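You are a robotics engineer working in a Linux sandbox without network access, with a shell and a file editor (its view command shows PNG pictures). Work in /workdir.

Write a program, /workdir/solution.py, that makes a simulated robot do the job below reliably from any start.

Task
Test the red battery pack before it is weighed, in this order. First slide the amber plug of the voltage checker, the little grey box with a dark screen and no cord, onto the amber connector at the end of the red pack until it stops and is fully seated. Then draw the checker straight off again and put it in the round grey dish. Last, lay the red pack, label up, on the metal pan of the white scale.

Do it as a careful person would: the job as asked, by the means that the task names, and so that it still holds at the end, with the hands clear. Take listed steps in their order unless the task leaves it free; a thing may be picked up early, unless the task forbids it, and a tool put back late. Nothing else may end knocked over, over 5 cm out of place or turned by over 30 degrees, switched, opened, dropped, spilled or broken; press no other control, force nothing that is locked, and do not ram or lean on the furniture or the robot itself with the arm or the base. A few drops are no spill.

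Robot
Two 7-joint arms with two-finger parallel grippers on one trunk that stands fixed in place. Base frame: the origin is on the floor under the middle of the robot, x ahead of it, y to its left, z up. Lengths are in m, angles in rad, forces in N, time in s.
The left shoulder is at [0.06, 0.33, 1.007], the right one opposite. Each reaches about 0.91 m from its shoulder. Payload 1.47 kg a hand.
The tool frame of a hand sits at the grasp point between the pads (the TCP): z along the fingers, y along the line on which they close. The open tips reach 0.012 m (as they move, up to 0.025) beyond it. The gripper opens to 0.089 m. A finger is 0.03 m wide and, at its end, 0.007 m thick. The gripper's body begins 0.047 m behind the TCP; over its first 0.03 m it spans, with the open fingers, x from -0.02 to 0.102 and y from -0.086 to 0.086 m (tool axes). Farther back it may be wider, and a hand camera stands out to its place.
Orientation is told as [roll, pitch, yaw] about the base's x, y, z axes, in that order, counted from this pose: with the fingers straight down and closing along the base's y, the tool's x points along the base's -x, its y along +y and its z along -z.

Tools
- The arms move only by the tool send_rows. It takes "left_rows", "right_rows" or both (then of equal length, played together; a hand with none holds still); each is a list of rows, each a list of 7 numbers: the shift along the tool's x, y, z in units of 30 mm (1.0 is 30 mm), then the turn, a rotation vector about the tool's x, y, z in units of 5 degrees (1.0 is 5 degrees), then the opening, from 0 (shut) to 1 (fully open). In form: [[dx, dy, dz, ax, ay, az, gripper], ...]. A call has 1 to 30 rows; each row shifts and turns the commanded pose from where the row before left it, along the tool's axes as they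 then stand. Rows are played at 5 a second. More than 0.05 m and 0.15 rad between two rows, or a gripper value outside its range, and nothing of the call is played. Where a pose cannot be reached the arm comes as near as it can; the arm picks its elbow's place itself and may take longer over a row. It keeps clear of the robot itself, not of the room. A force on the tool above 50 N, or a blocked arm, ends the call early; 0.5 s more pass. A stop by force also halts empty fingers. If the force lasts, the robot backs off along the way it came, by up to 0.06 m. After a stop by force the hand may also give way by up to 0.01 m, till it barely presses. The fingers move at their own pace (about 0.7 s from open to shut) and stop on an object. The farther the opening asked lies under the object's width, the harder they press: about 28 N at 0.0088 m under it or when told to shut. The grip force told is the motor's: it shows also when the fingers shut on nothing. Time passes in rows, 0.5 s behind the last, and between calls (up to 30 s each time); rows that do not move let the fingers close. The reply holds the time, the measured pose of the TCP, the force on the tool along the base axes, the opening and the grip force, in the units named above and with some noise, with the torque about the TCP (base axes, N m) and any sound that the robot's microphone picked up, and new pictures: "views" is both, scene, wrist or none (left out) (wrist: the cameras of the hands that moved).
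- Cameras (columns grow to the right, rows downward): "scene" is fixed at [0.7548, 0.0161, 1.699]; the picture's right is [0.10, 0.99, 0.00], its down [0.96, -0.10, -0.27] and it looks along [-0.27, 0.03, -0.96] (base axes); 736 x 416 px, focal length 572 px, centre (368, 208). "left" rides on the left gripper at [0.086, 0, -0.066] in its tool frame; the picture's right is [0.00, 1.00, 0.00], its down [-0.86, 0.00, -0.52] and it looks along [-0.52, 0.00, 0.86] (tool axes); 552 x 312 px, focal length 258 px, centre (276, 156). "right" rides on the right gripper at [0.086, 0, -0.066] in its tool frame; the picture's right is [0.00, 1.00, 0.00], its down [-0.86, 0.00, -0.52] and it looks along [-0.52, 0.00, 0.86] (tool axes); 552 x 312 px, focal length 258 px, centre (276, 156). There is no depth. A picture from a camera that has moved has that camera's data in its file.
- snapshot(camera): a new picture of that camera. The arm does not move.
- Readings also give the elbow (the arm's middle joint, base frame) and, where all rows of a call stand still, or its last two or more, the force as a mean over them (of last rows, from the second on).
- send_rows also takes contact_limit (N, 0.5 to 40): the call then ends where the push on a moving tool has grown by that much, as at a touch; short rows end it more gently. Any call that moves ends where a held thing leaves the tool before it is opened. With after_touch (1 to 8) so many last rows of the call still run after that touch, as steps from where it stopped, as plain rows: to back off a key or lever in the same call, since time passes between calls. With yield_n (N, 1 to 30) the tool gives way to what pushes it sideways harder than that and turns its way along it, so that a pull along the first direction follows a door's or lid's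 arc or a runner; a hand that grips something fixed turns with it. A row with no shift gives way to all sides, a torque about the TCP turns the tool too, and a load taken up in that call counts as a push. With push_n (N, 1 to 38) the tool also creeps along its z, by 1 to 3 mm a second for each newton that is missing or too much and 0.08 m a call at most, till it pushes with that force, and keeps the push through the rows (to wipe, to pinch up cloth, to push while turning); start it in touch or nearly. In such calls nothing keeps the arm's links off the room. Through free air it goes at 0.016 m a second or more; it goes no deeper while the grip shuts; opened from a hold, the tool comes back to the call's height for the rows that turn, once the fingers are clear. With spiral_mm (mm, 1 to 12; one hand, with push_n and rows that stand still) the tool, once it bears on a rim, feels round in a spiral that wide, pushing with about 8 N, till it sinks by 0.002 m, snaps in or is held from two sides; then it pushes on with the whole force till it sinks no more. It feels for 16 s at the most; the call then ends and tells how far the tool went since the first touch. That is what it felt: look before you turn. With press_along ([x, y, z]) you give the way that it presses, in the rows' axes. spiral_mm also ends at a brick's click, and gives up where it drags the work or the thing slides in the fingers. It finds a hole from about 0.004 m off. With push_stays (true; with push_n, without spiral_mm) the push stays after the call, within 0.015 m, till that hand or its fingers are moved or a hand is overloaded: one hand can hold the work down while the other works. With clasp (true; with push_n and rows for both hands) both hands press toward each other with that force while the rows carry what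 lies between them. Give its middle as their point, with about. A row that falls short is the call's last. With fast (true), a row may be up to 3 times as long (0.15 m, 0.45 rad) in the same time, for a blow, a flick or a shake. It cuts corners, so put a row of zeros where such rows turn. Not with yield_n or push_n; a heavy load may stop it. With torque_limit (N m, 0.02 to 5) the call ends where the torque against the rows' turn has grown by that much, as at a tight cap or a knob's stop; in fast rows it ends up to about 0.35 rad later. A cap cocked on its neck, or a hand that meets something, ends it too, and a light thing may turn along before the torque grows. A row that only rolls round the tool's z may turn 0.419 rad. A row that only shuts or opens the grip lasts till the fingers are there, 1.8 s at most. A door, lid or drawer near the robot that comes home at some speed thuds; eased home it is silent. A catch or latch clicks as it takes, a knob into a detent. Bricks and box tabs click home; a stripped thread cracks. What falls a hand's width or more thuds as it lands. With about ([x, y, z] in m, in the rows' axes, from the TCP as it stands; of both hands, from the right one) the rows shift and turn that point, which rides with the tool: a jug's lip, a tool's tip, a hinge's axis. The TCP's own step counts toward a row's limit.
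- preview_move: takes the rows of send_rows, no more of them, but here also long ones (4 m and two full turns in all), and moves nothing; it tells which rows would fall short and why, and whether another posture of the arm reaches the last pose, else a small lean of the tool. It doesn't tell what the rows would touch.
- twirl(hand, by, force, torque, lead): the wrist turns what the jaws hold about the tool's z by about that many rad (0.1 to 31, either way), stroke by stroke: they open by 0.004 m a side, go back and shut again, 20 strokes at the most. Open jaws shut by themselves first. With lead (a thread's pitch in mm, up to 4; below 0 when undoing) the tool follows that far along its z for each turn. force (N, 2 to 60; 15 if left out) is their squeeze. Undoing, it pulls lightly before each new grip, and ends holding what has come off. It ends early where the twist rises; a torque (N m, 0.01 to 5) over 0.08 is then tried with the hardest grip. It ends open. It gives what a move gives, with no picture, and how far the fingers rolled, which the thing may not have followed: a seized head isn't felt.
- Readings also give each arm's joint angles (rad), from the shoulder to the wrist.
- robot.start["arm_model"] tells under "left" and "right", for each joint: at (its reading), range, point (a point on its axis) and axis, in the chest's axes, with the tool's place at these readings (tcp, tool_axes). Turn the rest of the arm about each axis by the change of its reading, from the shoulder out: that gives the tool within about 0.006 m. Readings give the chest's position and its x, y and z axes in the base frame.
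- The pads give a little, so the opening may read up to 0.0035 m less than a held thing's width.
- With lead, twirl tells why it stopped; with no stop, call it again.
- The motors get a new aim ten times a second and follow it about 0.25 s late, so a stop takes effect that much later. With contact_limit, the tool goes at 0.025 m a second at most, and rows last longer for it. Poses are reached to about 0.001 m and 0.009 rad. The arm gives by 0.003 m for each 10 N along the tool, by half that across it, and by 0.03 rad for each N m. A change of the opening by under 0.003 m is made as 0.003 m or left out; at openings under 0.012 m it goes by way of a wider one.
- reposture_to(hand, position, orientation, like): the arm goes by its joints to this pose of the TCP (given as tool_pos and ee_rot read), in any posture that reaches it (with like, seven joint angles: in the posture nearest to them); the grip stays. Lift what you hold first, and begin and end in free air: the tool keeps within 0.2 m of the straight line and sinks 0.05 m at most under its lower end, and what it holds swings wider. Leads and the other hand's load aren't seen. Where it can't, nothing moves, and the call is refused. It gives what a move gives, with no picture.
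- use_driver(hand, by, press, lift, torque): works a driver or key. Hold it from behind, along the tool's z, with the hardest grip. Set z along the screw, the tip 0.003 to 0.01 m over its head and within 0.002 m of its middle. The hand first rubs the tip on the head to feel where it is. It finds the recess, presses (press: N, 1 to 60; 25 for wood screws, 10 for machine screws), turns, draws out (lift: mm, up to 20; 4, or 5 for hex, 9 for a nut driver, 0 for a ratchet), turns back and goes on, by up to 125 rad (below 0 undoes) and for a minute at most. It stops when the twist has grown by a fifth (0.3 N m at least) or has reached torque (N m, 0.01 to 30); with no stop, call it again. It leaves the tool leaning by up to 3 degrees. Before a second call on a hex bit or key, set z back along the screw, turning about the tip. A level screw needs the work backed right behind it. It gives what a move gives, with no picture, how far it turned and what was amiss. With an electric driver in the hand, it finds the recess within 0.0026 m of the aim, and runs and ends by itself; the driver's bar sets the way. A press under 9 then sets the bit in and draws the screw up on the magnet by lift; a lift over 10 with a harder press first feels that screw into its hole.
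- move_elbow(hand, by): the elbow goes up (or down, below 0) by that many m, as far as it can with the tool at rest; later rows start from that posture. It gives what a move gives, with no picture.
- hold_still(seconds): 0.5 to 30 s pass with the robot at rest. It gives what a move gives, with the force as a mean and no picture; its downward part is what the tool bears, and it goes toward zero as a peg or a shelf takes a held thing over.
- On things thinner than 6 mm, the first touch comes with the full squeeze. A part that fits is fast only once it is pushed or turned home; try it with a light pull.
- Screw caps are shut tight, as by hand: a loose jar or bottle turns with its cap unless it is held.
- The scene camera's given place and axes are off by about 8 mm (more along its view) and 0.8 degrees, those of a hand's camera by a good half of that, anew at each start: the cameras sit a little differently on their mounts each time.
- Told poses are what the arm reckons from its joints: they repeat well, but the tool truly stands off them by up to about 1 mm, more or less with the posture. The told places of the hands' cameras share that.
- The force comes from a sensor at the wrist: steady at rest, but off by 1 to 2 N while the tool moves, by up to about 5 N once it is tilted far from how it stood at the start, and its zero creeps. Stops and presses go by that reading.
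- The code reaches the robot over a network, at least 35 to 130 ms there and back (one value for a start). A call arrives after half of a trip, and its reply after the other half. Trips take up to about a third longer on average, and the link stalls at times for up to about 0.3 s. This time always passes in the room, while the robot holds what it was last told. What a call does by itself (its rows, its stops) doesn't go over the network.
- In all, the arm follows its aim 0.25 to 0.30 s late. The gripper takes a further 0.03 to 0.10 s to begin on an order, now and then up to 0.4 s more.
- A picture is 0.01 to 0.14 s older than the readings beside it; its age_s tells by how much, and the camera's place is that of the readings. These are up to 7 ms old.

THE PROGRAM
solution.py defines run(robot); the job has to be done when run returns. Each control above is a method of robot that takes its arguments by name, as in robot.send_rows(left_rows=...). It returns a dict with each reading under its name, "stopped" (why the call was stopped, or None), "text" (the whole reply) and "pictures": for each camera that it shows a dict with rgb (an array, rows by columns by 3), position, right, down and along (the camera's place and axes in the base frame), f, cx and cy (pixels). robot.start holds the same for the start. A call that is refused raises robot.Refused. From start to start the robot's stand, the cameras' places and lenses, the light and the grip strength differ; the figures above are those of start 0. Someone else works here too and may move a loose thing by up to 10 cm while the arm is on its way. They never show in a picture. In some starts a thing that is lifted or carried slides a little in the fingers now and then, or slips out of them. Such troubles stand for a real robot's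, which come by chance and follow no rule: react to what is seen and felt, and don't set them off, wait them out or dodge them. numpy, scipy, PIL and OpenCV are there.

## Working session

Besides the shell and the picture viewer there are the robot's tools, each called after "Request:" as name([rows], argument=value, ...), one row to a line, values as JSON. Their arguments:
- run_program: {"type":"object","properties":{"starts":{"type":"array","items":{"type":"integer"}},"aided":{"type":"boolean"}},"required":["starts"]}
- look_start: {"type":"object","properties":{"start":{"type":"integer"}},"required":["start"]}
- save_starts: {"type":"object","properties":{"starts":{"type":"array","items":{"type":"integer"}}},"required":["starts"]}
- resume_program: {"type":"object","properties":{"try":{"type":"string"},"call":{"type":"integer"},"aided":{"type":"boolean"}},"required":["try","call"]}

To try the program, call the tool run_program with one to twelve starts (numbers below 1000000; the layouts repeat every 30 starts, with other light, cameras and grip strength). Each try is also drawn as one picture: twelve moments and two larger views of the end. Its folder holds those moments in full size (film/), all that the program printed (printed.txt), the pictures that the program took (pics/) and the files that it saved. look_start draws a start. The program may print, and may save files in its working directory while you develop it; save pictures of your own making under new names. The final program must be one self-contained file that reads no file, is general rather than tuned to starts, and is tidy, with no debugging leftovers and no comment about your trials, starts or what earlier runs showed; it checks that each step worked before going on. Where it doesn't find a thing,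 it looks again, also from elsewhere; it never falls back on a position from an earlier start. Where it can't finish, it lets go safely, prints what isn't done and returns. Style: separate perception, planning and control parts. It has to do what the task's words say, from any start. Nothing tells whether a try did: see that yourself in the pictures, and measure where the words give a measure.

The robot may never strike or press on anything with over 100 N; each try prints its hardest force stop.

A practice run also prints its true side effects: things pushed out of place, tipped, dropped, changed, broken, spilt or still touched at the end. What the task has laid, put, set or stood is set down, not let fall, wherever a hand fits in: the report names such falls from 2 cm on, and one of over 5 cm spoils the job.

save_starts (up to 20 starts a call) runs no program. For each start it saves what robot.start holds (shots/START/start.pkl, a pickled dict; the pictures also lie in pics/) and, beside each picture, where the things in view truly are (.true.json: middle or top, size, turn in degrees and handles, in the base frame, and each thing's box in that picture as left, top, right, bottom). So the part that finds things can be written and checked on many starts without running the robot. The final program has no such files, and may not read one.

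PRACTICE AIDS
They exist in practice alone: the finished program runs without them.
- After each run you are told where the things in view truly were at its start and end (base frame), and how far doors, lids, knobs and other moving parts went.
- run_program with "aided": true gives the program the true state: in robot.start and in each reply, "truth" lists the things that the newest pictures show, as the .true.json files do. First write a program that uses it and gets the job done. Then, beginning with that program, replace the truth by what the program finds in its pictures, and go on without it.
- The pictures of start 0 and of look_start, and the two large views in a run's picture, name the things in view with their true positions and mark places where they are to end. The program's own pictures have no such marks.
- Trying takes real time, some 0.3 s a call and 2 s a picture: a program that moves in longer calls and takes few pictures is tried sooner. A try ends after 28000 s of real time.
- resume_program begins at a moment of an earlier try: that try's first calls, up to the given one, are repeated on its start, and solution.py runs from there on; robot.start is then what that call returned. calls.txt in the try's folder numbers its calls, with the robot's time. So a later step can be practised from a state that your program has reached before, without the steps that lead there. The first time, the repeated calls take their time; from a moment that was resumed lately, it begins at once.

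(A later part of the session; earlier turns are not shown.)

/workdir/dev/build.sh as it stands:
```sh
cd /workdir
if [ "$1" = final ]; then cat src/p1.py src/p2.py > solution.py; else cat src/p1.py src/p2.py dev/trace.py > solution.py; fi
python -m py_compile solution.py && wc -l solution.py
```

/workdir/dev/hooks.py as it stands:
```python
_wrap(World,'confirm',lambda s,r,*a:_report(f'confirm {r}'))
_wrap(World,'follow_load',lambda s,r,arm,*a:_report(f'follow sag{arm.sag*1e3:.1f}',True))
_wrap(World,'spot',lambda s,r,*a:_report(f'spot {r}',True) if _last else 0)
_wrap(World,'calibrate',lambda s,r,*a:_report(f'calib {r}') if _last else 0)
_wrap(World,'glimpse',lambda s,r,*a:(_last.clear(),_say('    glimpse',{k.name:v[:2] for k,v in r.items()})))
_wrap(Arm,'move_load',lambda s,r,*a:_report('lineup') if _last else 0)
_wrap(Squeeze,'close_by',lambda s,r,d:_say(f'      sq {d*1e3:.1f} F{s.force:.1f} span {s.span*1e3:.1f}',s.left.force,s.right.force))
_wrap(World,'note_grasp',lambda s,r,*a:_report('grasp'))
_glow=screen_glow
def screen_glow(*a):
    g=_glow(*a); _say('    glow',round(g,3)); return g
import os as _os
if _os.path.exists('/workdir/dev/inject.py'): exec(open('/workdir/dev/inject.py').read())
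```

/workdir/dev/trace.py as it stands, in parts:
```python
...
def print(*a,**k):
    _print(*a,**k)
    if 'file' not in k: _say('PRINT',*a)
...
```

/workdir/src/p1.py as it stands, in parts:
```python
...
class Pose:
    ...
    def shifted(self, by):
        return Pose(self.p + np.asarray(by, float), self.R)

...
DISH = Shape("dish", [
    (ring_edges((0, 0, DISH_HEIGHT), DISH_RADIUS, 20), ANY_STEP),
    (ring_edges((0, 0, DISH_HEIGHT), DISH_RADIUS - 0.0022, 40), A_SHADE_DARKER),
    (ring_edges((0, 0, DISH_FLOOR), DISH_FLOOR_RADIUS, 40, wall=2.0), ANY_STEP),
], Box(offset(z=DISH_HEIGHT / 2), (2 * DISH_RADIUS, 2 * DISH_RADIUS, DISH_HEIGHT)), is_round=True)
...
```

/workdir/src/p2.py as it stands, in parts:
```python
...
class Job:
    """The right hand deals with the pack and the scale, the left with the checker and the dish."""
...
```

View /workdir/v/a.png

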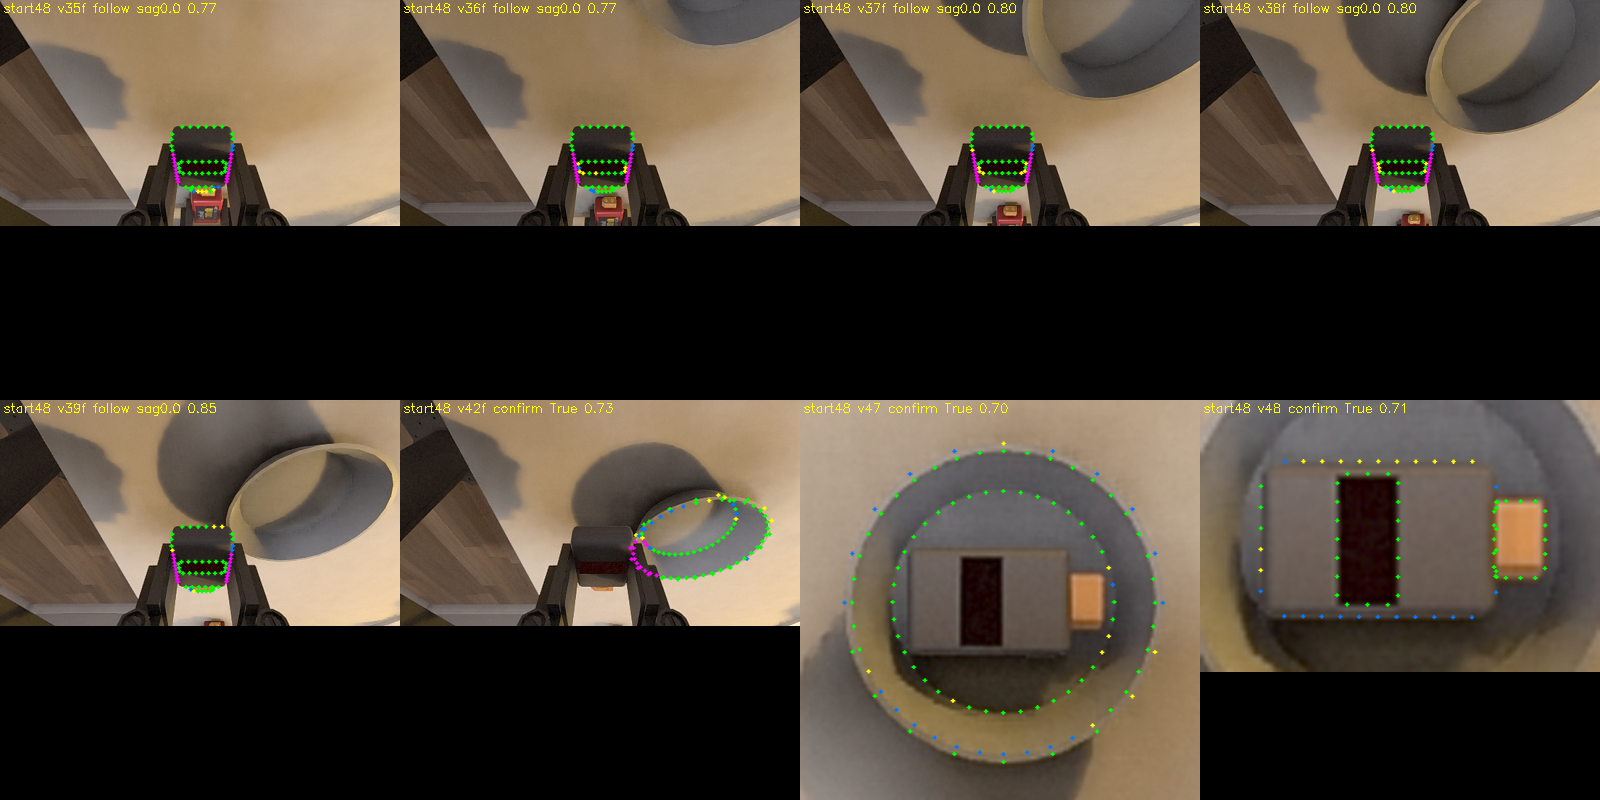

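```bash
cd /workdir && cat > dev/inject_stale.py <<'E'
import os as _o
_k=0
while True:
    try: _o.close(_o.open(f'/tmp/stale_{_k}',_o.O_CREAT|_o.O_EXCL)); break
    except FileExistsError: _k+=1
_off=[(0,.095,0),(0,-.095,0),(.09,0,0),(-.07,.05,0)][_k%4]
_deliver=Job.deliver; _done=set()
def _deliver2(job,shape,holder):
    if holder not in _done:
        _done.add(holder); o=np.array(_off)*((1,1,1) if holder is DISH else (.8,-.8,1))
        job.world.places[holder]=job.world.places[holder].shifted(o); print('INJECT stale',holder.name,o)
    return _deliver(job,shape,holder)
Job.deliver=_deliver2
E
rm -f /tmp/stale_*; cp dev/inject_stale.py dev/inject.py; sh dev/build.sh
```

```text
1325 solution.py
```

Request:
run_program(starts=[52,53,54,55], aided=true)

```text
start 52: the program ran to its end; ended at 214 s after 197 calls; force stops 0; side effects: none; picture: runs/029_start52/film.png
truly, at the start (base frame, m): red battery pack middle [0.711, -0.05, 0.76], turned -90.0 degrees; voltage checker middle [0.621, 0.12, 0.756], turned -90.0 degrees; grey parts dish middle [0.59, 0.22, 0.76], turned -90.0 degrees; scale pan top [0.664, -0.26, 0.78], turned -90.0 degrees; scale power button middle [0.572, -0.215, 0.772], slid to -0.0 (shut 0.0, open 0.002); tare button middle [0.572, -0.305, 0.772], slid to -0.0 (shut 0.0, open 0.002); bench scale middle [0.64, -0.26, 0.761], turned -90.0 degrees; scale pan middle [0.664, -0.26, 0.778], slid to 0.0001 (shut -0.001, open 0.004)
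truly, at the end (base frame, m): red battery pack middle [0.664, -0.263, 0.791], turned 180.0 degrees; voltage checker middle [0.589, 0.22, 0.758], turned 179.0 degrees; grey parts dish middle [0.59, 0.22, 0.76], turned -90.0 degrees; scale pan top [0.664, -0.26, 0.78], turned -90.0 degrees; tare button middle [0.572, -0.305, 0.772], slid to -0.0 (shut 0.0, open 0.002); scale power button middle [0.572, -0.215, 0.772], slid to -0.0 (shut 0.0, open 0.002); bench scale middle [0.64, -0.26, 0.761], turned -90.0 degrees; scale pan middle [0.664, -0.26, 0.778], slid to 0.0003 (shut -0.001, open 0.004)
truly, parts that move: scale power button slides from 0 (shut) to 2 (open) mm: -0 at the start, -0 to -0 on the way, -0 at the end; tare button slides from 0 (shut) to 2 (open) mm: -0 at the start, -0 to -0 on the way, -0 at the end; scale pan slides from -1 (shut) to 4 (open) mm: 0.1 at the start, 0.1 to 0.3 on the way, 0.3 at the end; motor bell turns from 0 (shut) to 360 (open) degrees: 0 at the start, 0 to 0 on the way, 0 at the end; motor bell turns from 0 (shut) to 360 (open) degrees: 0 at the start, 0 to 0 on the way, 0 at the end; motor bell turns from 0 (shut) to 360 (open) degrees: 0 at the start, 0 to 0 on the way, 0 at the end; pliers handle turns from 0 (shut) to 35 (open) degrees: -0 at the start, -0 to -0 on the way, -0 at the end
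INJECT stale dish [0.09 0.   0.  ]
INJECT stale scale [ 0.072 -0.     0.   ]
Done: the pack is tested and on the pan, and the checker is in the dish.

start 53: the program ran to its end; ended at 199 s after 181 calls; force stops 0; side effects: none; picture: runs/029_start53/film.png
truly, at the start (base frame, m): red battery pack middle [0.711, -0.05, 0.76], turned -90.0 degrees; voltage checker middle [0.621, 0.12, 0.756], turned -90.0 degrees; grey parts dish middle [0.59, 0.22, 0.76], turned -90.0 degrees; scale pan top [0.664, -0.26, 0.78], turned -90.0 degrees; scale power button middle [0.572, -0.215, 0.772], slid to -0.0 (shut 0.0, open 0.002); tare button middle [0.572, -0.305, 0.772], slid to -0.0 (shut 0.0, open 0.002); bench scale middle [0.64, -0.26, 0.761], turned -90.0 degrees; scale pan middle [0.664, -0.26, 0.778], slid to 0.0001 (shut -0.001, open 0.004)
truly, at the end (base frame, m): red battery pack middle [0.665, -0.262, 0.791], turned -179.0 degrees; voltage checker middle [0.59, 0.219, 0.758], turned -180.0 degrees; grey parts dish middle [0.591, 0.22, 0.76], turned -90.0 degrees; scale pan top [0.664, -0.26, 0.78], turned -90.0 degrees; tare button middle [0.572, -0.305, 0.772], slid to -0.0 (shut 0.0, open 0.002); scale power button middle [0.572, -0.215, 0.772], slid to -0.0 (shut 0.0, open 0.002); bench scale middle [0.64, -0.26, 0.761], turned -90.0 degrees; scale pan middle [0.664, -0.26, 0.778], slid to 0.0003 (shut -0.001, open 0.004); roll stick middle [0.645, 0.752, 0.816], turned to -0.0 degrees (shut -25.0, open 25.0)
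truly, parts that move: scale power button slides from 0 (shut) to 2 (open) mm: -0 at the start, -0 to -0 on the way, -0 at the end; tare button slides from 0 (shut) to 2 (open) mm: -0 at the start, -0 to -0 on the way, -0 at the end; scale pan slides from -1 (shut) to 4 (open) mm: 0.1 at the start, 0.1 to 0.3 on the way, 0.3 at the end; roll stick turns from -25 (shut) to 25 (open) degrees: -0 at the start, -0 to -0 on the way, -0 at the end; motor bell turns from 0 (shut) to 360 (open) degrees: 0 at the start, 0 to 0 on the way, 0 at the end; motor bell turns from 0 (shut) to 360 (open) degrees: 0 at the start, 0 to 0 on the way, 0 at the end; motor bell turns from 0 (shut) to 360 (open) degrees: 0 at the start, 0 to 0 on the way, 0 at the end; pliers handle turns from 0 (shut) to 35 (open) degrees: -0 at the start, -0 to -0 on the way, -0 at the end
INJECT stale dish [ 0.    -0.095  0.   ]
INJECT stale scale [0.    0.076 0.   ]
Done: the pack is tested and on the pan, and the checker is in the dish.

start 54: the program ran to its end; ended at 280 s after 278 calls; force stops 0; side effects: none; picture: runs/029_start54/film.png
truly, at the start (base frame, m): red battery pack middle [0.711, -0.05, 0.76], turned -90.0 degrees; voltage checker middle [0.621, 0.12, 0.756], turned -90.0 degrees; grey parts dish middle [0.59, 0.22, 0.76], turned -90.0 degrees; scale pan top [0.664, -0.26, 0.78], turned -90.0 degrees; scale power button middle [0.572, -0.215, 0.772], slid to -0.0 (shut 0.0, open 0.002); tare button middle [0.572, -0.305, 0.772], slid to -0.0 (shut 0.0, open 0.002); bench scale middle [0.64, -0.26, 0.761], turned -90.0 degrees; scale pan middle [0.664, -0.26, 0.778], slid to 0.0001 (shut -0.001, open 0.004)
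truly, at the end (base frame, m): red battery pack middle [0.664, -0.259, 0.791], turned 179.0 degrees; voltage checker middle [0.591, 0.218, 0.758], turned -180.0 degrees; grey parts dish middle [0.591, 0.22, 0.76], turned -90.0 degrees; scale pan top [0.664, -0.26, 0.78], turned -90.0 degrees; tare button middle [0.572, -0.305, 0.772], slid to -0.0 (shut 0.0, open 0.002); scale power button middle [0.572, -0.215, 0.772], slid to -0.0 (shut 0.0, open 0.002); bench scale middle [0.64, -0.26, 0.761], turned -90.0 degrees; scale pan middle [0.664, -0.26, 0.778], slid to 0.0003 (shut -0.001, open 0.004)
truly, parts that move: scale power button slides from 0 (shut) to 2 (open) mm: -0 at the start, -0 to -0 on the way, -0 at the end; tare button slides from 0 (shut) to 2 (open) mm: -0 at the start, -0 to -0 on the way, -0 at the end; scale pan slides from -1 (shut) to 4 (open) mm: 0.1 at the start, 0.1 to 0.4 on the way, 0.3 at the end; motor bell turns from 0 (shut) to 360 (open) degrees: 0 at the start, 0 to 0 on the way, 0 at the end; motor bell turns from 0 (shut) to 360 (open) degrees: 0 at the start, 0 to 0 on the way, 0 at the end; motor bell turns from 0 (shut) to 360 (open) degrees: 0 at the start, 0 to 0 on the way, 0 at the end; pliers handle turns from 0 (shut) to 35 (open) degrees: -0 at the start, -0 to -0 on the way, -0 at the end
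INJECT stale dish [0.    0.095 0.   ]
Setback: the dish is not where it was
INJECT stale scale [ 0.    -0.076  0.   ]
Done: the pack is tested and on the pan, and the checker is in the dish.

start 55: the program ran to its end; ended at 297 s after 261 calls; force stops 0; side effects: none; picture: runs/029_start55/film.png
truly, at the start (base frame, m): red battery pack middle [0.711, -0.05, 0.76], turned -90.0 degrees; voltage checker middle [0.621, 0.12, 0.756], turned -90.0 degrees; grey parts dish middle [0.59, 0.22, 0.76], turned -90.0 degrees; scale pan top [0.664, -0.26, 0.78], turned -90.0 degrees; scale power button middle [0.572, -0.215, 0.772], slid to -0.0 (shut 0.0, open 0.002); tare button middle [0.572, -0.305, 0.772], slid to -0.0 (shut 0.0, open 0.002); bench scale middle [0.64, -0.26, 0.761], turned -90.0 degrees; scale pan middle [0.664, -0.26, 0.778], slid to 0.0001 (shut -0.001, open 0.004)
truly, at the end (base frame, m): red battery pack middle [0.664, -0.261, 0.791], turned 179.0 degrees; voltage checker middle [0.591, 0.217, 0.758], turned 179.0 degrees; grey parts dish middle [0.591, 0.22, 0.76], turned -90.0 degrees; scale pan top [0.664, -0.26, 0.78], turned -90.0 degrees; tare button middle [0.572, -0.305, 0.772], slid to -0.0 (shut 0.0, open 0.002); scale power button middle [0.572, -0.215, 0.772], slid to -0.0 (shut 0.0, open 0.002); bench scale middle [0.64, -0.26, 0.761], turned -90.0 degrees; scale pan middle [0.664, -0.26, 0.778], slid to 0.0003 (shut -0.001, open 0.004)
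truly, parts that move: scale power button slides from 0 (shut) to 2 (open) mm: -0 at the start, -0 to -0 on the way, -0 at the end; tare button slides from 0 (shut) to 2 (open) mm: -0 at the start, -0 to -0 on the way, -0 at the end; scale pan slides from -1 (shut) to 4 (open) mm: 0.1 at the start, 0.1 to 0.5 on the way, 0.3 at the end; motor bell turns from 0 (shut) to 360 (open) degrees: 0 at the start, 0 to 0 on the way, 0 at the end; pliers handle turns from 0 (shut) to 35 (open) degrees: -0 at the start, -0 to -0 on the way, -0 at the end
INJECT stale dish [-0.07  0.05  0.  ]
Setback: the dish is not where it was
INJECT stale scale [-0.056 -0.04   0.   ]
Done: the pack is tested and on the pan, and the checker is in the dish.
```

```bash
cd /workdir && rm -f dev/inject.py /tmp/stale_* && sh dev/build.sh final && cp solution.py src/final_v4.py && awk 'length>100{print FNR": "length}' solution.py; grep -n "open(\|truth\|pickle\|import \|exec(\|print(" solution.py; grep -n -i "#.*\(trial\|start\b\|starts\|run \|earlier\|debug\)" solution.py; python - <<'E'
import ast,collections
t=ast.parse(open('solution.py').read()); names=set(); use=collections.Counter()
for n in ast.walk(t):
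    if isinstance(n,(ast.FunctionDef,ast.ClassDef)): names.add(n.name)
    if isinstance(n,(ast.Name,ast.Attribute)):
        k=getattr(n,'id',None) or n.attr
        (names.add(k) if isinstance(n.ctx,ast.Store) else use.update([k]))
print('unused',sorted(n for n in names if not use[n]))
E
```

```text
1266 solution.py
5:import itertools
6:from dataclasses import dataclass
8:import cv2
9:import numpy as np
10:from scipy.spatial.transform import Rotation
1240:                print(f"Setback: {trouble}")
1251:                print(f"While letting go: {trouble}")
1264:            print("Not done: " + "; ".join(task for task, _ in steps[number:]) + ".")
1266:    print("Done: the pack is tested and on the pan, and the checker is in the dish.")
unused ['_', '__matmul__', 'run']
```

Request:
run_program(starts=[200,313,426,539,652,765,878,991,1104,1217,1330,1443], aided=false)

```text
start 200: the program ran to its end; ended at 194 s after 185 calls; force stops 0; side effects: none; picture: runs/030_start200/film.png
truly, at the start (base frame, m): red battery pack middle [0.711, -0.05, 0.76], turned -90.0 degrees; voltage checker middle [0.621, 0.12, 0.756], turned -90.0 degrees; grey parts dish middle [0.59, 0.22, 0.76], turned -90.0 degrees; scale pan top [0.664, -0.26, 0.78], turned -90.0 degrees; scale power button middle [0.572, -0.215, 0.772], slid to -0.0 (shut 0.0, open 0.002); scale pan middle [0.664, -0.26, 0.778], slid to 0.0001 (shut -0.001, open 0.004); bench scale middle [0.64, -0.26, 0.761], turned -90.0 degrees; tare button middle [0.572, -0.305, 0.772], slid to -0.0 (shut 0.0, open 0.002); red propeller nut middle [0.936, -0.17, 0.947], turned -90.0 degrees; motor bell middle [0.936, -0.17, 0.925], turned to 0.0 degrees (shut 0.0, open 360.0); five-wire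 signal lead middle [0.907, -0.206, 0.757], turned -90.0 degrees; spare radio receiver middle [0.92, -0.144, 0.763], turned -63.0 degrees; four-wire signal lead middle [0.957, -0.269, 0.758], turned -90.0 degrees
truly, at the end (base frame, m): red battery pack middle [0.665, -0.26, 0.791], turned 180.0 degrees; voltage checker middle [0.592, 0.219, 0.758], turned 180.0 degrees; grey parts dish middle [0.59, 0.22, 0.76], turned -90.0 degrees; scale pan top [0.664, -0.26, 0.78], turned -90.0 degrees; tare button middle [0.572, -0.305, 0.772], slid to -0.0 (shut 0.0, open 0.002); scale power button middle [0.572, -0.215, 0.772], slid to -0.0 (shut 0.0, open 0.002); bench scale middle [0.64, -0.26, 0.761], turned -90.0 degrees; scale pan middle [0.664, -0.26, 0.778], slid to 0.0003 (shut -0.001, open 0.004)
truly, parts that move: scale power button slides from 0 (shut) to 2 (open) mm: -0 at the start, -0 to -0 on the way, -0 at the end; scale pan slides from -1 (shut) to 4 (open) mm: 0.1 at the start, 0.1 to 0.3 on the way, 0.3 at the end; tare button slides from 0 (shut) to 2 (open) mm: -0 at the start, -0 to -0 on the way, -0 at the end; motor bell turns from 0 (shut) to 360 (open) degrees: 0 at the start, 0 to 0 on the way, 0 at the end; motor bell turns from 0 (shut) to 360 (open) degrees: 0 at the start, 0 to 0 on the way, 0 at the end; motor bell turns from 0 (shut) to 360 (open) degrees: 0 at the start, 0 to 0 on the way, 0 at the end; pliers handle turns from 0 (shut) to 35 (open) degrees: -0 at the start, -0 to -0 on the way, -0 at the end
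Done: the pack is tested and on the pan, and the checker is in the dish.

start 313: the program ran to its end; ended at 246 s after 213 calls; force stops 0; side effects: none; picture: runs/030_start313/film.png
truly, at the start (base frame, m): red battery pack middle [0.711, -0.1, 0.76], turned -90.0 degrees; voltage checker middle [0.621, 0.07, 0.756], turned -90.0 degrees; grey parts dish middle [0.59, 0.17, 0.76], turned -90.0 degrees; scale pan top [0.664, -0.31, 0.78], turned -90.0 degrees; scale power button middle [0.572, -0.265, 0.772], slid to -0.0 (shut 0.0, open 0.002); tare button middle [0.572, -0.355, 0.772], slid to -0.0 (shut 0.0, open 0.002); bench scale middle [0.64, -0.31, 0.761], turned -90.0 degrees; scale pan middle [0.664, -0.31, 0.778], slid to 0.0001 (shut -0.001, open 0.004)
truly, at the end (base frame, m): red battery pack middle [0.665, -0.31, 0.791], turned 179.0 degrees; voltage checker middle [0.591, 0.17, 0.758], turned -180.0 degrees; grey parts dish middle [0.591, 0.17, 0.76], turned -90.0 degrees; scale pan top [0.664, -0.31, 0.78], turned -90.0 degrees; tare button middle [0.572, -0.355, 0.772], slid to -0.0 (shut 0.0, open 0.002); scale power button middle [0.572, -0.265, 0.772], slid to -0.0 (shut 0.0, open 0.002); bench scale middle [0.64, -0.31, 0.761], turned -90.0 degrees; scale pan middle [0.664, -0.31, 0.778], slid to 0.0003 (shut -0.001, open 0.004); roll stick middle [0.645, 0.702, 0.816], turned to -0.0 degrees (shut -25.0, open 25.0)
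truly, parts that move: scale power button slides from 0 (shut) to 2 (open) mm: -0 at the start, -0 to -0 on the way, -0 at the end; tare button slides from 0 (shut) to 2 (open) mm: -0 at the start, -0 to -0 on the way, -0 at the end; scale pan slides from -1 (shut) to 4 (open) mm: 0.1 at the start, 0.1 to 0.4 on the way, 0.3 at the end; roll stick turns from -25 (shut) to 25 (open) degrees: -0 at the start, -0 to -0 on the way, -0 at the end; motor bell turns from 0 (shut) to 360 (open) degrees: 0 at the start, 0 to 0 on the way, 0 at the end; motor bell turns from 0 (shut) to 360 (open) degrees: 0 at the start, 0 to 0 on the way, 0 at the end; motor bell turns from 0 (shut) to 360 (open) degrees: 0 at the start, 0 to 0 on the way, 0 at the end; pliers handle turns from 0 (shut) to 35 (open) degrees: -0 at the start, -0 to -0 on the way, -0 at the end
Setback: the red pack slipped out of the fingers
Done: the pack is tested and on the pan, and the checker is in the dish.

start 426: the program ran to its end; ended at 188 s after 185 calls; force stops 0; side effects: none; picture: runs/030_start426/film.png
truly, at the start (base frame, m): red battery pack middle [0.711, 0.0, 0.76], turned -90.0 degrees; voltage checker middle [0.621, 0.17, 0.756], turned -90.0 degrees; grey parts dish middle [0.59, 0.27, 0.76], turned -90.0 degrees; scale pan top [0.664, -0.21, 0.78], turned -90.0 degrees; red propeller nut middle [0.936, 0.22, 0.947], turned -90.0 degrees; motor bell middle [0.936, 0.22, 0.925], turned to 0.0 degrees (shut 0.0, open 360.0); scale power button middle [0.572, -0.165, 0.772], slid to -0.0 (shut 0.0, open 0.002); tare button middle [0.572, -0.255, 0.772], slid to -0.0 (shut 0.0, open 0.002); bench scale middle [0.64, -0.21, 0.761], turned -90.0 degrees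; scale pan middle [0.664, -0.21, 0.778], slid to 0.0001 (shut -0.001, open 0.004); long-nose pliers middle [0.945, 0.194, 0.759], turned -85.0 degrees
truly, at the end (base frame, m): red battery pack middle [0.663, -0.21, 0.791], turned 180.0 degrees; voltage checker middle [0.59, 0.268, 0.758], turned 180.0 degrees; grey parts dish middle [0.591, 0.27, 0.76], turned -90.0 degrees; scale pan top [0.664, -0.21, 0.78], turned -90.0 degrees; tare button middle [0.572, -0.255, 0.772], slid to -0.0 (shut 0.0, open 0.002); scale power button middle [0.572, -0.165, 0.772], slid to -0.0 (shut 0.0, open 0.002); bench scale middle [0.64, -0.21, 0.761], turned -90.0 degrees; scale pan middle [0.664, -0.21, 0.778], slid to 0.0003 (shut -0.001, open 0.004)
truly, parts that move: motor bell turns from 0 (shut) to 360 (open) degrees: 0 at the start, 0 to 0 on the way, 0 at the end; scale power button slides from 0 (shut) to 2 (open) mm: -0 at the start, -0 to -0 on the way, -0 at the end; tare button slides from 0 (shut) to 2 (open) mm: -0 at the start, -0 to -0 on the way, -0 at the end; scale pan slides from -1 (shut) to 4 (open) mm: 0.1 at the start, 0.1 to 0.4 on the way, 0.3 at the end; pliers handle turns from 0 (shut) to 35 (open) degrees: -0 at the start, -0 to -0 on the way, -0 at the end
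Done: the pack is tested and on the pan, and the checker is in the dish.

start 539: the program ran to its end; ended at 182 s after 178 calls; force stops 0; side effects: none; picture: runs/030_start539/film.png
truly, at the start (base frame, m): red battery pack middle [0.711, -0.05, 0.76], turned -90.0 degrees; voltage checker middle [0.621, 0.12, 0.756], turned -90.0 degrees; grey parts dish middle [0.59, 0.22, 0.76], turned -90.0 degrees; scale pan top [0.664, -0.26, 0.78], turned -90.0 degrees; scale power button middle [0.572, -0.215, 0.772], slid to -0.0 (shut 0.0, open 0.002); tare button middle [0.572, -0.305, 0.772], slid to -0.0 (shut 0.0, open 0.002); bench scale middle [0.64, -0.26, 0.761], turned -90.0 degrees; scale pan middle [0.664, -0.26, 0.778], slid to 0.0001 (shut -0.001, open 0.004)
truly, at the end (base frame, m): red battery pack middle [0.663, -0.26, 0.791], turned 179.0 degrees; voltage checker middle [0.591, 0.218, 0.758], turned 179.0 degrees; grey parts dish middle [0.591, 0.22, 0.76], turned -90.0 degrees; scale pan top [0.664, -0.26, 0.78], turned -90.0 degrees; tare button middle [0.572, -0.305, 0.772], slid to -0.0 (shut 0.0, open 0.002); scale power button middle [0.572, -0.215, 0.772], slid to -0.0 (shut 0.0, open 0.002); bench scale middle [0.64, -0.26, 0.761], turned -90.0 degrees; scale pan middle [0.664, -0.26, 0.778], slid to 0.0003 (shut -0.001, open 0.004)
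truly, parts that move: scale power button slides from 0 (shut) to 2 (open) mm: -0 at the start, -0 to -0 on the way, -0 at the end; tare button slides from 0 (shut) to 2 (open) mm: -0 at the start, -0 to -0 on the way, -0 at the end; scale pan slides from -1 (shut) to 4 (open) mm: 0.1 at the start, 0.1 to 0.5 on the way, 0.3 at the end; motor bell turns from 0 (shut) to 360 (open) degrees: 0 at the start, 0 to 0 on the way, 0 at the end; pliers handle turns from 0 (shut) to 35 (open) degrees: -0 at the start, -0 to -0 on the way, -0 at the end
Done: the pack is tested and on the pan, and the checker is in the dish.

start 652: the program ran to its end; ended at 305 s after 284 calls; force stops 0; side effects: none; picture: runs/030_start652/film.png
truly, at the start (base frame, m): red battery pack middle [0.711, -0.05, 0.76], turned -90.0 degrees; voltage checker middle [0.621, 0.12, 0.756], turned -90.0 degrees; grey parts dish middle [0.59, 0.22, 0.76], turned -90.0 degrees; scale pan top [0.664, -0.26, 0.78], turned -90.0 degrees; scale power button middle [0.572, -0.215, 0.772], slid to -0.0 (shut 0.0, open 0.002); tare button middle [0.572, -0.305, 0.772], slid to -0.0 (shut 0.0, open 0.002); bench scale middle [0.64, -0.26, 0.761], turned -90.0 degrees; scale pan middle [0.664, -0.26, 0.778], slid to 0.0001 (shut -0.001, open 0.004)
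truly, at the end (base frame, m): red battery pack middle [0.665, -0.262, 0.791], turned -179.0 degrees; voltage checker middle [0.592, 0.219, 0.758], turned -178.0 degrees; grey parts dish middle [0.59, 0.22, 0.76], turned -90.0 degrees; scale pan top [0.664, -0.26, 0.78], turned -90.0 degrees; tare button middle [0.572, -0.305, 0.772], slid to -0.0 (shut 0.0, open 0.002); scale power button middle [0.572, -0.215, 0.772], slid to -0.0 (shut 0.0, open 0.002); bench scale middle [0.64, -0.26, 0.761], turned -90.0 degrees; scale pan middle [0.664, -0.26, 0.778], slid to 0.0003 (shut -0.001, open 0.004)
truly, parts that move: scale power button slides from 0 (shut) to 2 (open) mm: -0 at the start, -0 to -0 on the way, -0 at the end; tare button slides from 0 (shut) to 2 (open) mm: -0 at the start, -0 to -0 on the way, -0 at the end; scale pan slides from -1 (shut) to 4 (open) mm: 0.1 at the start, 0.1 to 0.5 on the way, 0.3 at the end; pliers handle turns from 0 (shut) to 35 (open) degrees: -0 at the start, -0 to -0 on the way, -0 at the end
Setback: the plug did not seat
Done: the pack is tested and on the pan, and the checker is in the dish.

start 765: the program ran to its end; ended at 282 s after 261 calls; force stops 0; side effects: none; picture: runs/030_start765/film.png
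truly, at the start (base frame, m): red battery pack middle [0.711, -0.1, 0.76], turned -90.0 degrees; voltage checker middle [0.621, 0.07, 0.756], turned -90.0 degrees; grey parts dish middle [0.59, 0.17, 0.76], turned -90.0 degrees; scale pan top [0.664, -0.31, 0.78], turned -90.0 degrees; scale power button middle [0.572, -0.265, 0.772], slid to -0.0 (shut 0.0, open 0.002); tare button middle [0.572, -0.355, 0.772], slid to -0.0 (shut 0.0, open 0.002); bench scale middle [0.64, -0.31, 0.761], turned -90.0 degrees; scale pan middle [0.664, -0.31, 0.778], slid to 0.0001 (shut -0.001, open 0.004)
truly, at the end (base frame, m): red battery pack middle [0.665, -0.313, 0.791], turned -179.0 degrees; voltage checker middle [0.59, 0.17, 0.758], turned -179.0 degrees; grey parts dish middle [0.591, 0.17, 0.76], turned -90.0 degrees; scale pan top [0.664, -0.31, 0.78], turned -90.0 degrees; tare button middle [0.572, -0.355, 0.772], slid to -0.0 (shut 0.0, open 0.002); scale power button middle [0.572, -0.265, 0.772], slid to -0.0 (shut 0.0, open 0.002); bench scale middle [0.64, -0.31, 0.761], turned -90.0 degrees; scale pan middle [0.664, -0.31, 0.778], slid to 0.0003 (shut -0.001, open 0.004)
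truly, parts that move: scale power button slides from 0 (shut) to 2 (open) mm: -0 at the start, -0 to -0 on the way, -0 at the end; tare button slides from 0 (shut) to 2 (open) mm: -0 at the start, -0 to -0 on the way, -0 at the end; scale pan slides from -1 (shut) to 4 (open) mm: 0.1 at the start, 0.1 to 0.4 on the way, 0.3 at the end; motor bell turns from 0 (shut) to 360 (open) degrees: 0 at the start, 0 to 0 on the way, 0 at the end; motor bell turns from 0 (shut) to 360 (open) degrees: 0 at the start, 0 to 0 on the way, 0 at the end; motor bell turns from 0 (shut) to 360 (open) degrees: 0 at the start, 0 to 0 on the way, 0 at the end; pliers handle turns from 0 (shut) to 35 (open) degrees: -0 at the start, -0 to -0 on the way, -0 at the end
Setback: the checker has slid too far in the fingers
Done: the pack is tested and on the pan, and the checker is in the dish.

start 878: the program ran to its end; ended at 191 s after 175 calls; force stops 0; side effects: none; picture: runs/030_start878/film.png
truly, at the start (base frame, m): red battery pack middle [0.711, -0.05, 0.76], turned -90.0 degrees; voltage checker middle [0.621, 0.12, 0.756], turned -90.0 degrees; grey parts dish middle [0.59, 0.22, 0.76], turned -90.0 degrees; scale pan top [0.664, -0.26, 0.78], turned -90.0 degrees; scale power button middle [0.572, -0.215, 0.772], slid to -0.0 (shut 0.0, open 0.002); tare button middle [0.572, -0.305, 0.772], slid to -0.0 (shut 0.0, open 0.002); bench scale middle [0.64, -0.26, 0.761], turned -90.0 degrees; scale pan middle [0.664, -0.26, 0.778], slid to 0.0001 (shut -0.001, open 0.004)
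truly, at the end (base frame, m): red battery pack middle [0.664, -0.261, 0.791], turned -180.0 degrees; voltage checker middle [0.59, 0.219, 0.758], turned -180.0 degrees; grey parts dish middle [0.591, 0.22, 0.76], turned -90.0 degrees; scale pan top [0.664, -0.26, 0.78], turned -90.0 degrees; tare button middle [0.572, -0.305, 0.772], slid to -0.0 (shut 0.0, open 0.002); scale power button middle [0.572, -0.215, 0.772], slid to -0.0 (shut 0.0, open 0.002); bench scale middle [0.64, -0.26, 0.761], turned -90.0 degrees; scale pan middle [0.664, -0.26, 0.778], slid to 0.0003 (shut -0.001, open 0.004)
truly, parts that move: scale power button slides from 0 (shut) to 2 (open) mm: -0 at the start, -0 to -0 on the way, -0 at the end; tare button slides from 0 (shut) to 2 (open) mm: -0 at the start, -0 to -0 on the way, -0 at the end; scale pan slides from -1 (shut) to 4 (open) mm: 0.1 at the start, 0.1 to 0.4 on the way, 0.3 at the end; motor bell turns from 0 (shut) to 360 (open) degrees: 0 at the start, 0 to 0 on the way, 0 at the end; pliers handle turns from 0 (shut) to 35 (open) degrees: -0 at the start, -0 to -0 on the way, -0 at the end
Done: the pack is tested and on the pan, and the checker is in the dish.

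start 991: the program ran to its end; ended at 265 s after 243 calls; force stops 0; side effects: none; picture: runs/030_start991/film.png
truly, at the start (base frame, m): red battery pack middle [0.711, -0.1, 0.76], turned -90.0 degrees; voltage checker middle [0.621, 0.07, 0.756], turned -90.0 degrees; grey parts dish middle [0.59, 0.17, 0.76], turned -90.0 degrees; scale pan top [0.664, -0.31, 0.78], turned -90.0 degrees; scale power button middle [0.572, -0.265, 0.772], slid to -0.0 (shut 0.0, open 0.002); tare button middle [0.572, -0.355, 0.772], slid to -0.0 (shut 0.0, open 0.002); bench scale middle [0.64, -0.31, 0.761], turned -90.0 degrees; scale pan middle [0.664, -0.31, 0.778], slid to 0.0001 (shut -0.001, open 0.004)
truly, at the end (base frame, m): red battery pack middle [0.665, -0.31, 0.791], turned 150.0 degrees; voltage checker middle [0.591, 0.169, 0.758], turned -180.0 degrees; grey parts dish middle [0.591, 0.17, 0.76], turned -90.0 degrees; scale pan top [0.664, -0.31, 0.78], turned -90.0 degrees; tare button middle [0.572, -0.355, 0.772], slid to -0.0 (shut 0.0, open 0.002); scale power button middle [0.572, -0.265, 0.772], slid to -0.0 (shut 0.0, open 0.002); bench scale middle [0.64, -0.31, 0.761], turned -90.0 degrees; scale pan middle [0.664, -0.31, 0.778], slid to 0.0003 (shut -0.001, open 0.004)
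truly, parts that move: scale power button slides from 0 (shut) to 2 (open) mm: -0 at the start, -0 to -0 on the way, -0 at the end; tare button slides from 0 (shut) to 2 (open) mm: -0 at the start, -0 to -0 on the way, -0 at the end; scale pan slides from -1 (shut) to 4 (open) mm: 0.1 at the start, 0.1 to 0.4 on the way, 0.3 at the end; motor bell turns from 0 (shut) to 360 (open) degrees: 0 at the start, 0 to 0 on the way, 0 at the end; motor bell turns from 0 (shut) to 360 (open) degrees: 0 at the start, 0 to 0 on the way, 0 at the end; motor bell turns from 0 (shut) to 360 (open) degrees: 0 at the start, 0 to 0 on the way, 0 at the end; pliers handle turns from 0 (shut) to 35 (open) degrees: -0 at the start, -0 to -0 on the way, -0 at the end
Setback: the red pack has slid too far in the fingers
Setback: the red pack slipped out of the fingers
Done: the pack is tested and on the pan, and the checker is in the dish.

start 1104: the program ran to its end; ended at 180 s after 176 calls; force stops 0; side effects: none; picture: runs/030_start1104/film.png
truly, at the start (base frame, m): red battery pack middle [0.711, -0.05, 0.76], turned -90.0 degrees; voltage checker middle [0.621, 0.12, 0.756], turned -90.0 degrees; grey parts dish middle [0.59, 0.22, 0.76], turned -90.0 degrees; scale pan top [0.664, -0.26, 0.78], turned -90.0 degrees; scale power button middle [0.572, -0.215, 0.772], slid to -0.0 (shut 0.0, open 0.002); tare button middle [0.572, -0.305, 0.772], slid to -0.0 (shut 0.0, open 0.002); scale pan middle [0.664, -0.26, 0.778], slid to 0.0001 (shut -0.001, open 0.004); bench scale middle [0.64, -0.26, 0.761], turned -90.0 degrees
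truly, at the end (base frame, m): red battery pack middle [0.665, -0.26, 0.791], turned 180.0 degrees; voltage checker middle [0.591, 0.219, 0.758], turned 179.0 degrees; grey parts dish middle [0.59, 0.22, 0.76], turned -90.0 degrees; scale pan top [0.664, -0.26, 0.78], turned -90.0 degrees; tare button middle [0.572, -0.305, 0.772], slid to -0.0 (shut 0.0, open 0.002); scale power button middle [0.572, -0.215, 0.772], slid to -0.0 (shut 0.0, open 0.002); bench scale middle [0.64, -0.26, 0.761], turned -90.0 degrees; scale pan middle [0.664, -0.26, 0.778], slid to 0.0003 (shut -0.001, open 0.004)
truly, parts that move: scale power button slides from 0 (shut) to 2 (open) mm: -0 at the start, -0 to -0 on the way, -0 at the end; tare button slides from 0 (shut) to 2 (open) mm: -0 at the start, -0 to -0 on the way, -0 at the end; scale pan slides from -1 (shut) to 4 (open) mm: 0.1 at the start, 0.1 to 0.4 on the way, 0.3 at the end; motor bell turns from 0 (shut) to 360 (open) degrees: 0 at the start, 0 to 0 on the way, 0 at the end; motor bell turns from 0 (shut) to 360 (open) degrees: 0 at the start, 0 to 0 on the way, 0 at the end; motor bell turns from 0 (shut) to 360 (open) degrees: 0 at the start, 0 to 0 on the way, 0 at the end; pliers handle turns from 0 (shut) to 35 (open) degrees: -0 at the start, -0 to -0 on the way, -0 at the end
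Done: the pack is tested and on the pan, and the checker is in the dish.

start 1217: the program ran to its end; ended at 184 s after 178 calls; force stops 0; side effects: none; picture: runs/030_start1217/film.png
truly, at the start (base frame, m): red battery pack middle [0.711, -0.05, 0.76], turned -90.0 degrees; voltage checker middle [0.621, 0.12, 0.756], turned -90.0 degrees; grey parts dish middle [0.59, 0.22, 0.76], turned -90.0 degrees; scale pan top [0.664, -0.26, 0.78], turned -90.0 degrees; red propeller nut middle [0.936, 0.17, 0.947], turned -90.0 degrees; motor bell middle [0.936, 0.17, 0.925], turned to 0.0 degrees (shut 0.0, open 360.0); scale power button middle [0.572, -0.215, 0.772], slid to -0.0 (shut 0.0, open 0.002); tare button middle [0.572, -0.305, 0.772], slid to -0.0 (shut 0.0, open 0.002); bench scale middle [0.64, -0.26, 0.761], turned -90.0 degrees; scale pan middle [0.664, -0.26, 0.778], slid to 0.0001 (shut -0.001, open 0.004); long-nose pliers middle [0.945, 0.144, 0.759], turned -85.0 degrees; pliers handle middle [0.962, 0.16, 0.759], turned to -0.0 degrees (shut 0.0, open 35.0)
truly, at the end (base frame, m): red battery pack middle [0.663, -0.261, 0.791], turned 180.0 degrees; voltage checker middle [0.591, 0.219, 0.758], turned -180.0 degrees; grey parts dish middle [0.591, 0.22, 0.76], turned -90.0 degrees; scale pan top [0.664, -0.26, 0.78], turned -90.0 degrees; tare button middle [0.572, -0.305, 0.772], slid to -0.0 (shut 0.0, open 0.002); scale power button middle [0.572, -0.215, 0.772], slid to -0.0 (shut 0.0, open 0.002); bench scale middle [0.64, -0.26, 0.761], turned -90.0 degrees; scale pan middle [0.664, -0.26, 0.778], slid to 0.0003 (shut -0.001, open 0.004)
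truly, parts that move: motor bell turns from 0 (shut) to 360 (open) degrees: 0 at the start, 0 to 0 on the way, 0 at the end; scale power button slides from 0 (shut) to 2 (open) mm: -0 at the start, -0 to -0 on the way, -0 at the end; tare button slides from 0 (shut) to 2 (open) mm: -0 at the start, -0 to -0 on the way, -0 at the end; scale pan slides from -1 (shut) to 4 (open) mm: 0.1 at the start, 0.1 to 0.5 on the way, 0.3 at the end; pliers handle turns from 0 (shut) to 35 (open) degrees: -0 at the start, -0 to -0 on the way, -0 at the end; motor bell turns from 0 (shut) to 360 (open) degrees: 0 at the start, 0 to 0 on the way, 0 at the end; motor bell turns from 0 (shut) to 360 (open) degrees: 0 at the start, 0 to 0 on the way, 0 at the end
Done: the pack is tested and on the pan, and the checker is in the dish.

start 1330: the program ran to its end; ended at 183 s after 177 calls; force stops 0; side effects: none; picture: runs/030_start1330/film.png
truly, at the start (base frame, m): red battery pack middle [0.711, -0.05, 0.76], turned -90.0 degrees; voltage checker middle [0.621, 0.12, 0.756], turned -90.0 degrees; grey parts dish middle [0.59, 0.22, 0.76], turned -90.0 degrees; scale pan top [0.664, -0.26, 0.78], turned -90.0 degrees; scale power button middle [0.572, -0.215, 0.772], slid to -0.0 (shut 0.0, open 0.002); tare button middle [0.572, -0.305, 0.772], slid to -0.0 (shut 0.0, open 0.002); bench scale middle [0.64, -0.26, 0.761], turned -90.0 degrees; scale pan middle [0.664, -0.26, 0.778], slid to 0.0001 (shut -0.001, open 0.004)
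truly, at the end (base frame, m): red battery pack middle [0.663, -0.261, 0.791], turned 180.0 degrees; voltage checker middle [0.591, 0.218, 0.758], turned 179.0 degrees; grey parts dish middle [0.59, 0.22, 0.76], turned -90.0 degrees; scale pan top [0.664, -0.26, 0.78], turned -90.0 degrees; tare button middle [0.572, -0.305, 0.772], slid to -0.0 (shut 0.0, open 0.002); scale power button middle [0.572, -0.215, 0.772], slid to -0.0 (shut 0.0, open 0.002); bench scale middle [0.64, -0.26, 0.761], turned -90.0 degrees; scale pan middle [0.664, -0.26, 0.778], slid to 0.0003 (shut -0.001, open 0.004)
truly, parts that move: scale power button slides from 0 (shut) to 2 (open) mm: -0 at the start, -0 to -0 on the way, -0 at the end; tare button slides from 0 (shut) to 2 (open) mm: -0 at the start, -0 to -0 on the way, -0 at the end; scale pan slides from -1 (shut) to 4 (open) mm: 0.1 at the start, 0.1 to 0.4 on the way, 0.3 at the end; pliers handle turns from 0 (shut) to 35 (open) degrees: -0 at the start, -0 to -0 on the way, -0 at the end
Done: the pack is tested and on the pan, and the checker is in the dish.

start 1443: the program ran to its end; ended at 184 s after 178 calls; force stops 0; side effects: none; picture: runs/030_start1443/film.png
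truly, at the start (base frame, m): red battery pack middle [0.711, 0.0, 0.76], turned -90.0 degrees; voltage checker middle [0.621, 0.17, 0.756], turned -90.0 degrees; grey parts dish middle [0.59, 0.27, 0.76], turned -90.0 degrees; scale pan top [0.664, -0.21, 0.78], turned -90.0 degrees; scale power button middle [0.572, -0.165, 0.772], slid to -0.0 (shut 0.0, open 0.002); tare button middle [0.572, -0.255, 0.772], slid to -0.0 (shut 0.0, open 0.002); bench scale middle [0.64, -0.21, 0.761], turned -90.0 degrees; scale pan middle [0.664, -0.21, 0.778], slid to 0.0001 (shut -0.001, open 0.004)
truly, at the end (base frame, m): red battery pack middle [0.664, -0.209, 0.791], turned 179.0 degrees; voltage checker middle [0.59, 0.27, 0.758], turned 179.0 degrees; grey parts dish middle [0.591, 0.27, 0.76], turned -90.0 degrees; scale pan top [0.664, -0.21, 0.78], turned -90.0 degrees; tare button middle [0.572, -0.255, 0.772], slid to -0.0 (shut 0.0, open 0.002); scale power button middle [0.572, -0.165, 0.772], slid to -0.0 (shut 0.0, open 0.002); bench scale middle [0.64, -0.21, 0.761], turned -90.0 degrees; scale pan middle [0.664, -0.21, 0.778], slid to 0.0003 (shut -0.001, open 0.004)
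truly, parts that move: scale power button slides from 0 (shut) to 2 (open) mm: -0 at the start, -0 to -0 on the way, -0 at the end; tare button slides from 0 (shut) to 2 (open) mm: -0 at the start, -0 to -0 on the way, -0 at the end; scale pan slides from -1 (shut) to 4 (open) mm: 0.1 at the start, 0.1 to 0.4 on the way, 0.3 at the end; pliers handle turns from 0 (shut) to 35 (open) degrees: -0 at the start, -0 to -0 on the way, -0 at the end
Done: the pack is tested and on the pan, and the checker is in the dish.
```

```bash
cd /workdir && cmp solution.py src/final_v4.py && wc -l solution.py && ls runs | tail -20 && for d in runs/030_*; do echo "== $d"; cat $d/printed.txt; grep -ciE "snap|click" $d/calls.txt; done
```

```text
1266 solution.py
028_start48
028_start49
028_start50
028_start51
029_start52
029_start53
029_start54
029_start55
030_start1104
030_start1217
030_start1330
030_start1443
030_start200
030_start313
030_start426
030_start539
030_start652
030_start765
030_start878
030_start991
== runs/030_start1104
Done: the pack is tested and on the pan, and the checker is in the dish.
52
== runs/030_start1217
Done: the pack is tested and on the pan, and the checker is in the dish.
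53
== runs/030_start1330
Done: the pack is tested and on the pan, and the checker is in the dish.
53
== runs/030_start1443
Done: the pack is tested and on the pan, and the checker is in the dish.
54
== runs/030_start200
Done: the pack is tested and on the pan, and the checker is in the dish.
55
== runs/030_start313
Setback: the red pack slipped out of the fingers
Done: the pack is tested and on the pan, and the checker is in the dish.
62
== runs/030_start426
Done: the pack is tested and on the pan, and the checker is in the dish.
57
== runs/030_start539
Done: the pack is tested and on the pan, and the checker is in the dish.
53
== runs/030_start652
Setback: the plug did not seat
Done: the pack is tested and on the pan, and the checker is in the dish.
74
== runs/030_start765
Setback: the checker has slid too far in the fingers
Done: the pack is tested and on the pan, and the checker is in the dish.
67
== runs/030_start878
Done: the pack is tested and on the pan, and the checker is in the dish.
52
== runs/030_start991
Setback: the red pack has slid too far in the fingers
Setback: the red pack slipped out of the fingers
Done: the pack is tested and on the pan, and the checker is in the dish.
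70
```

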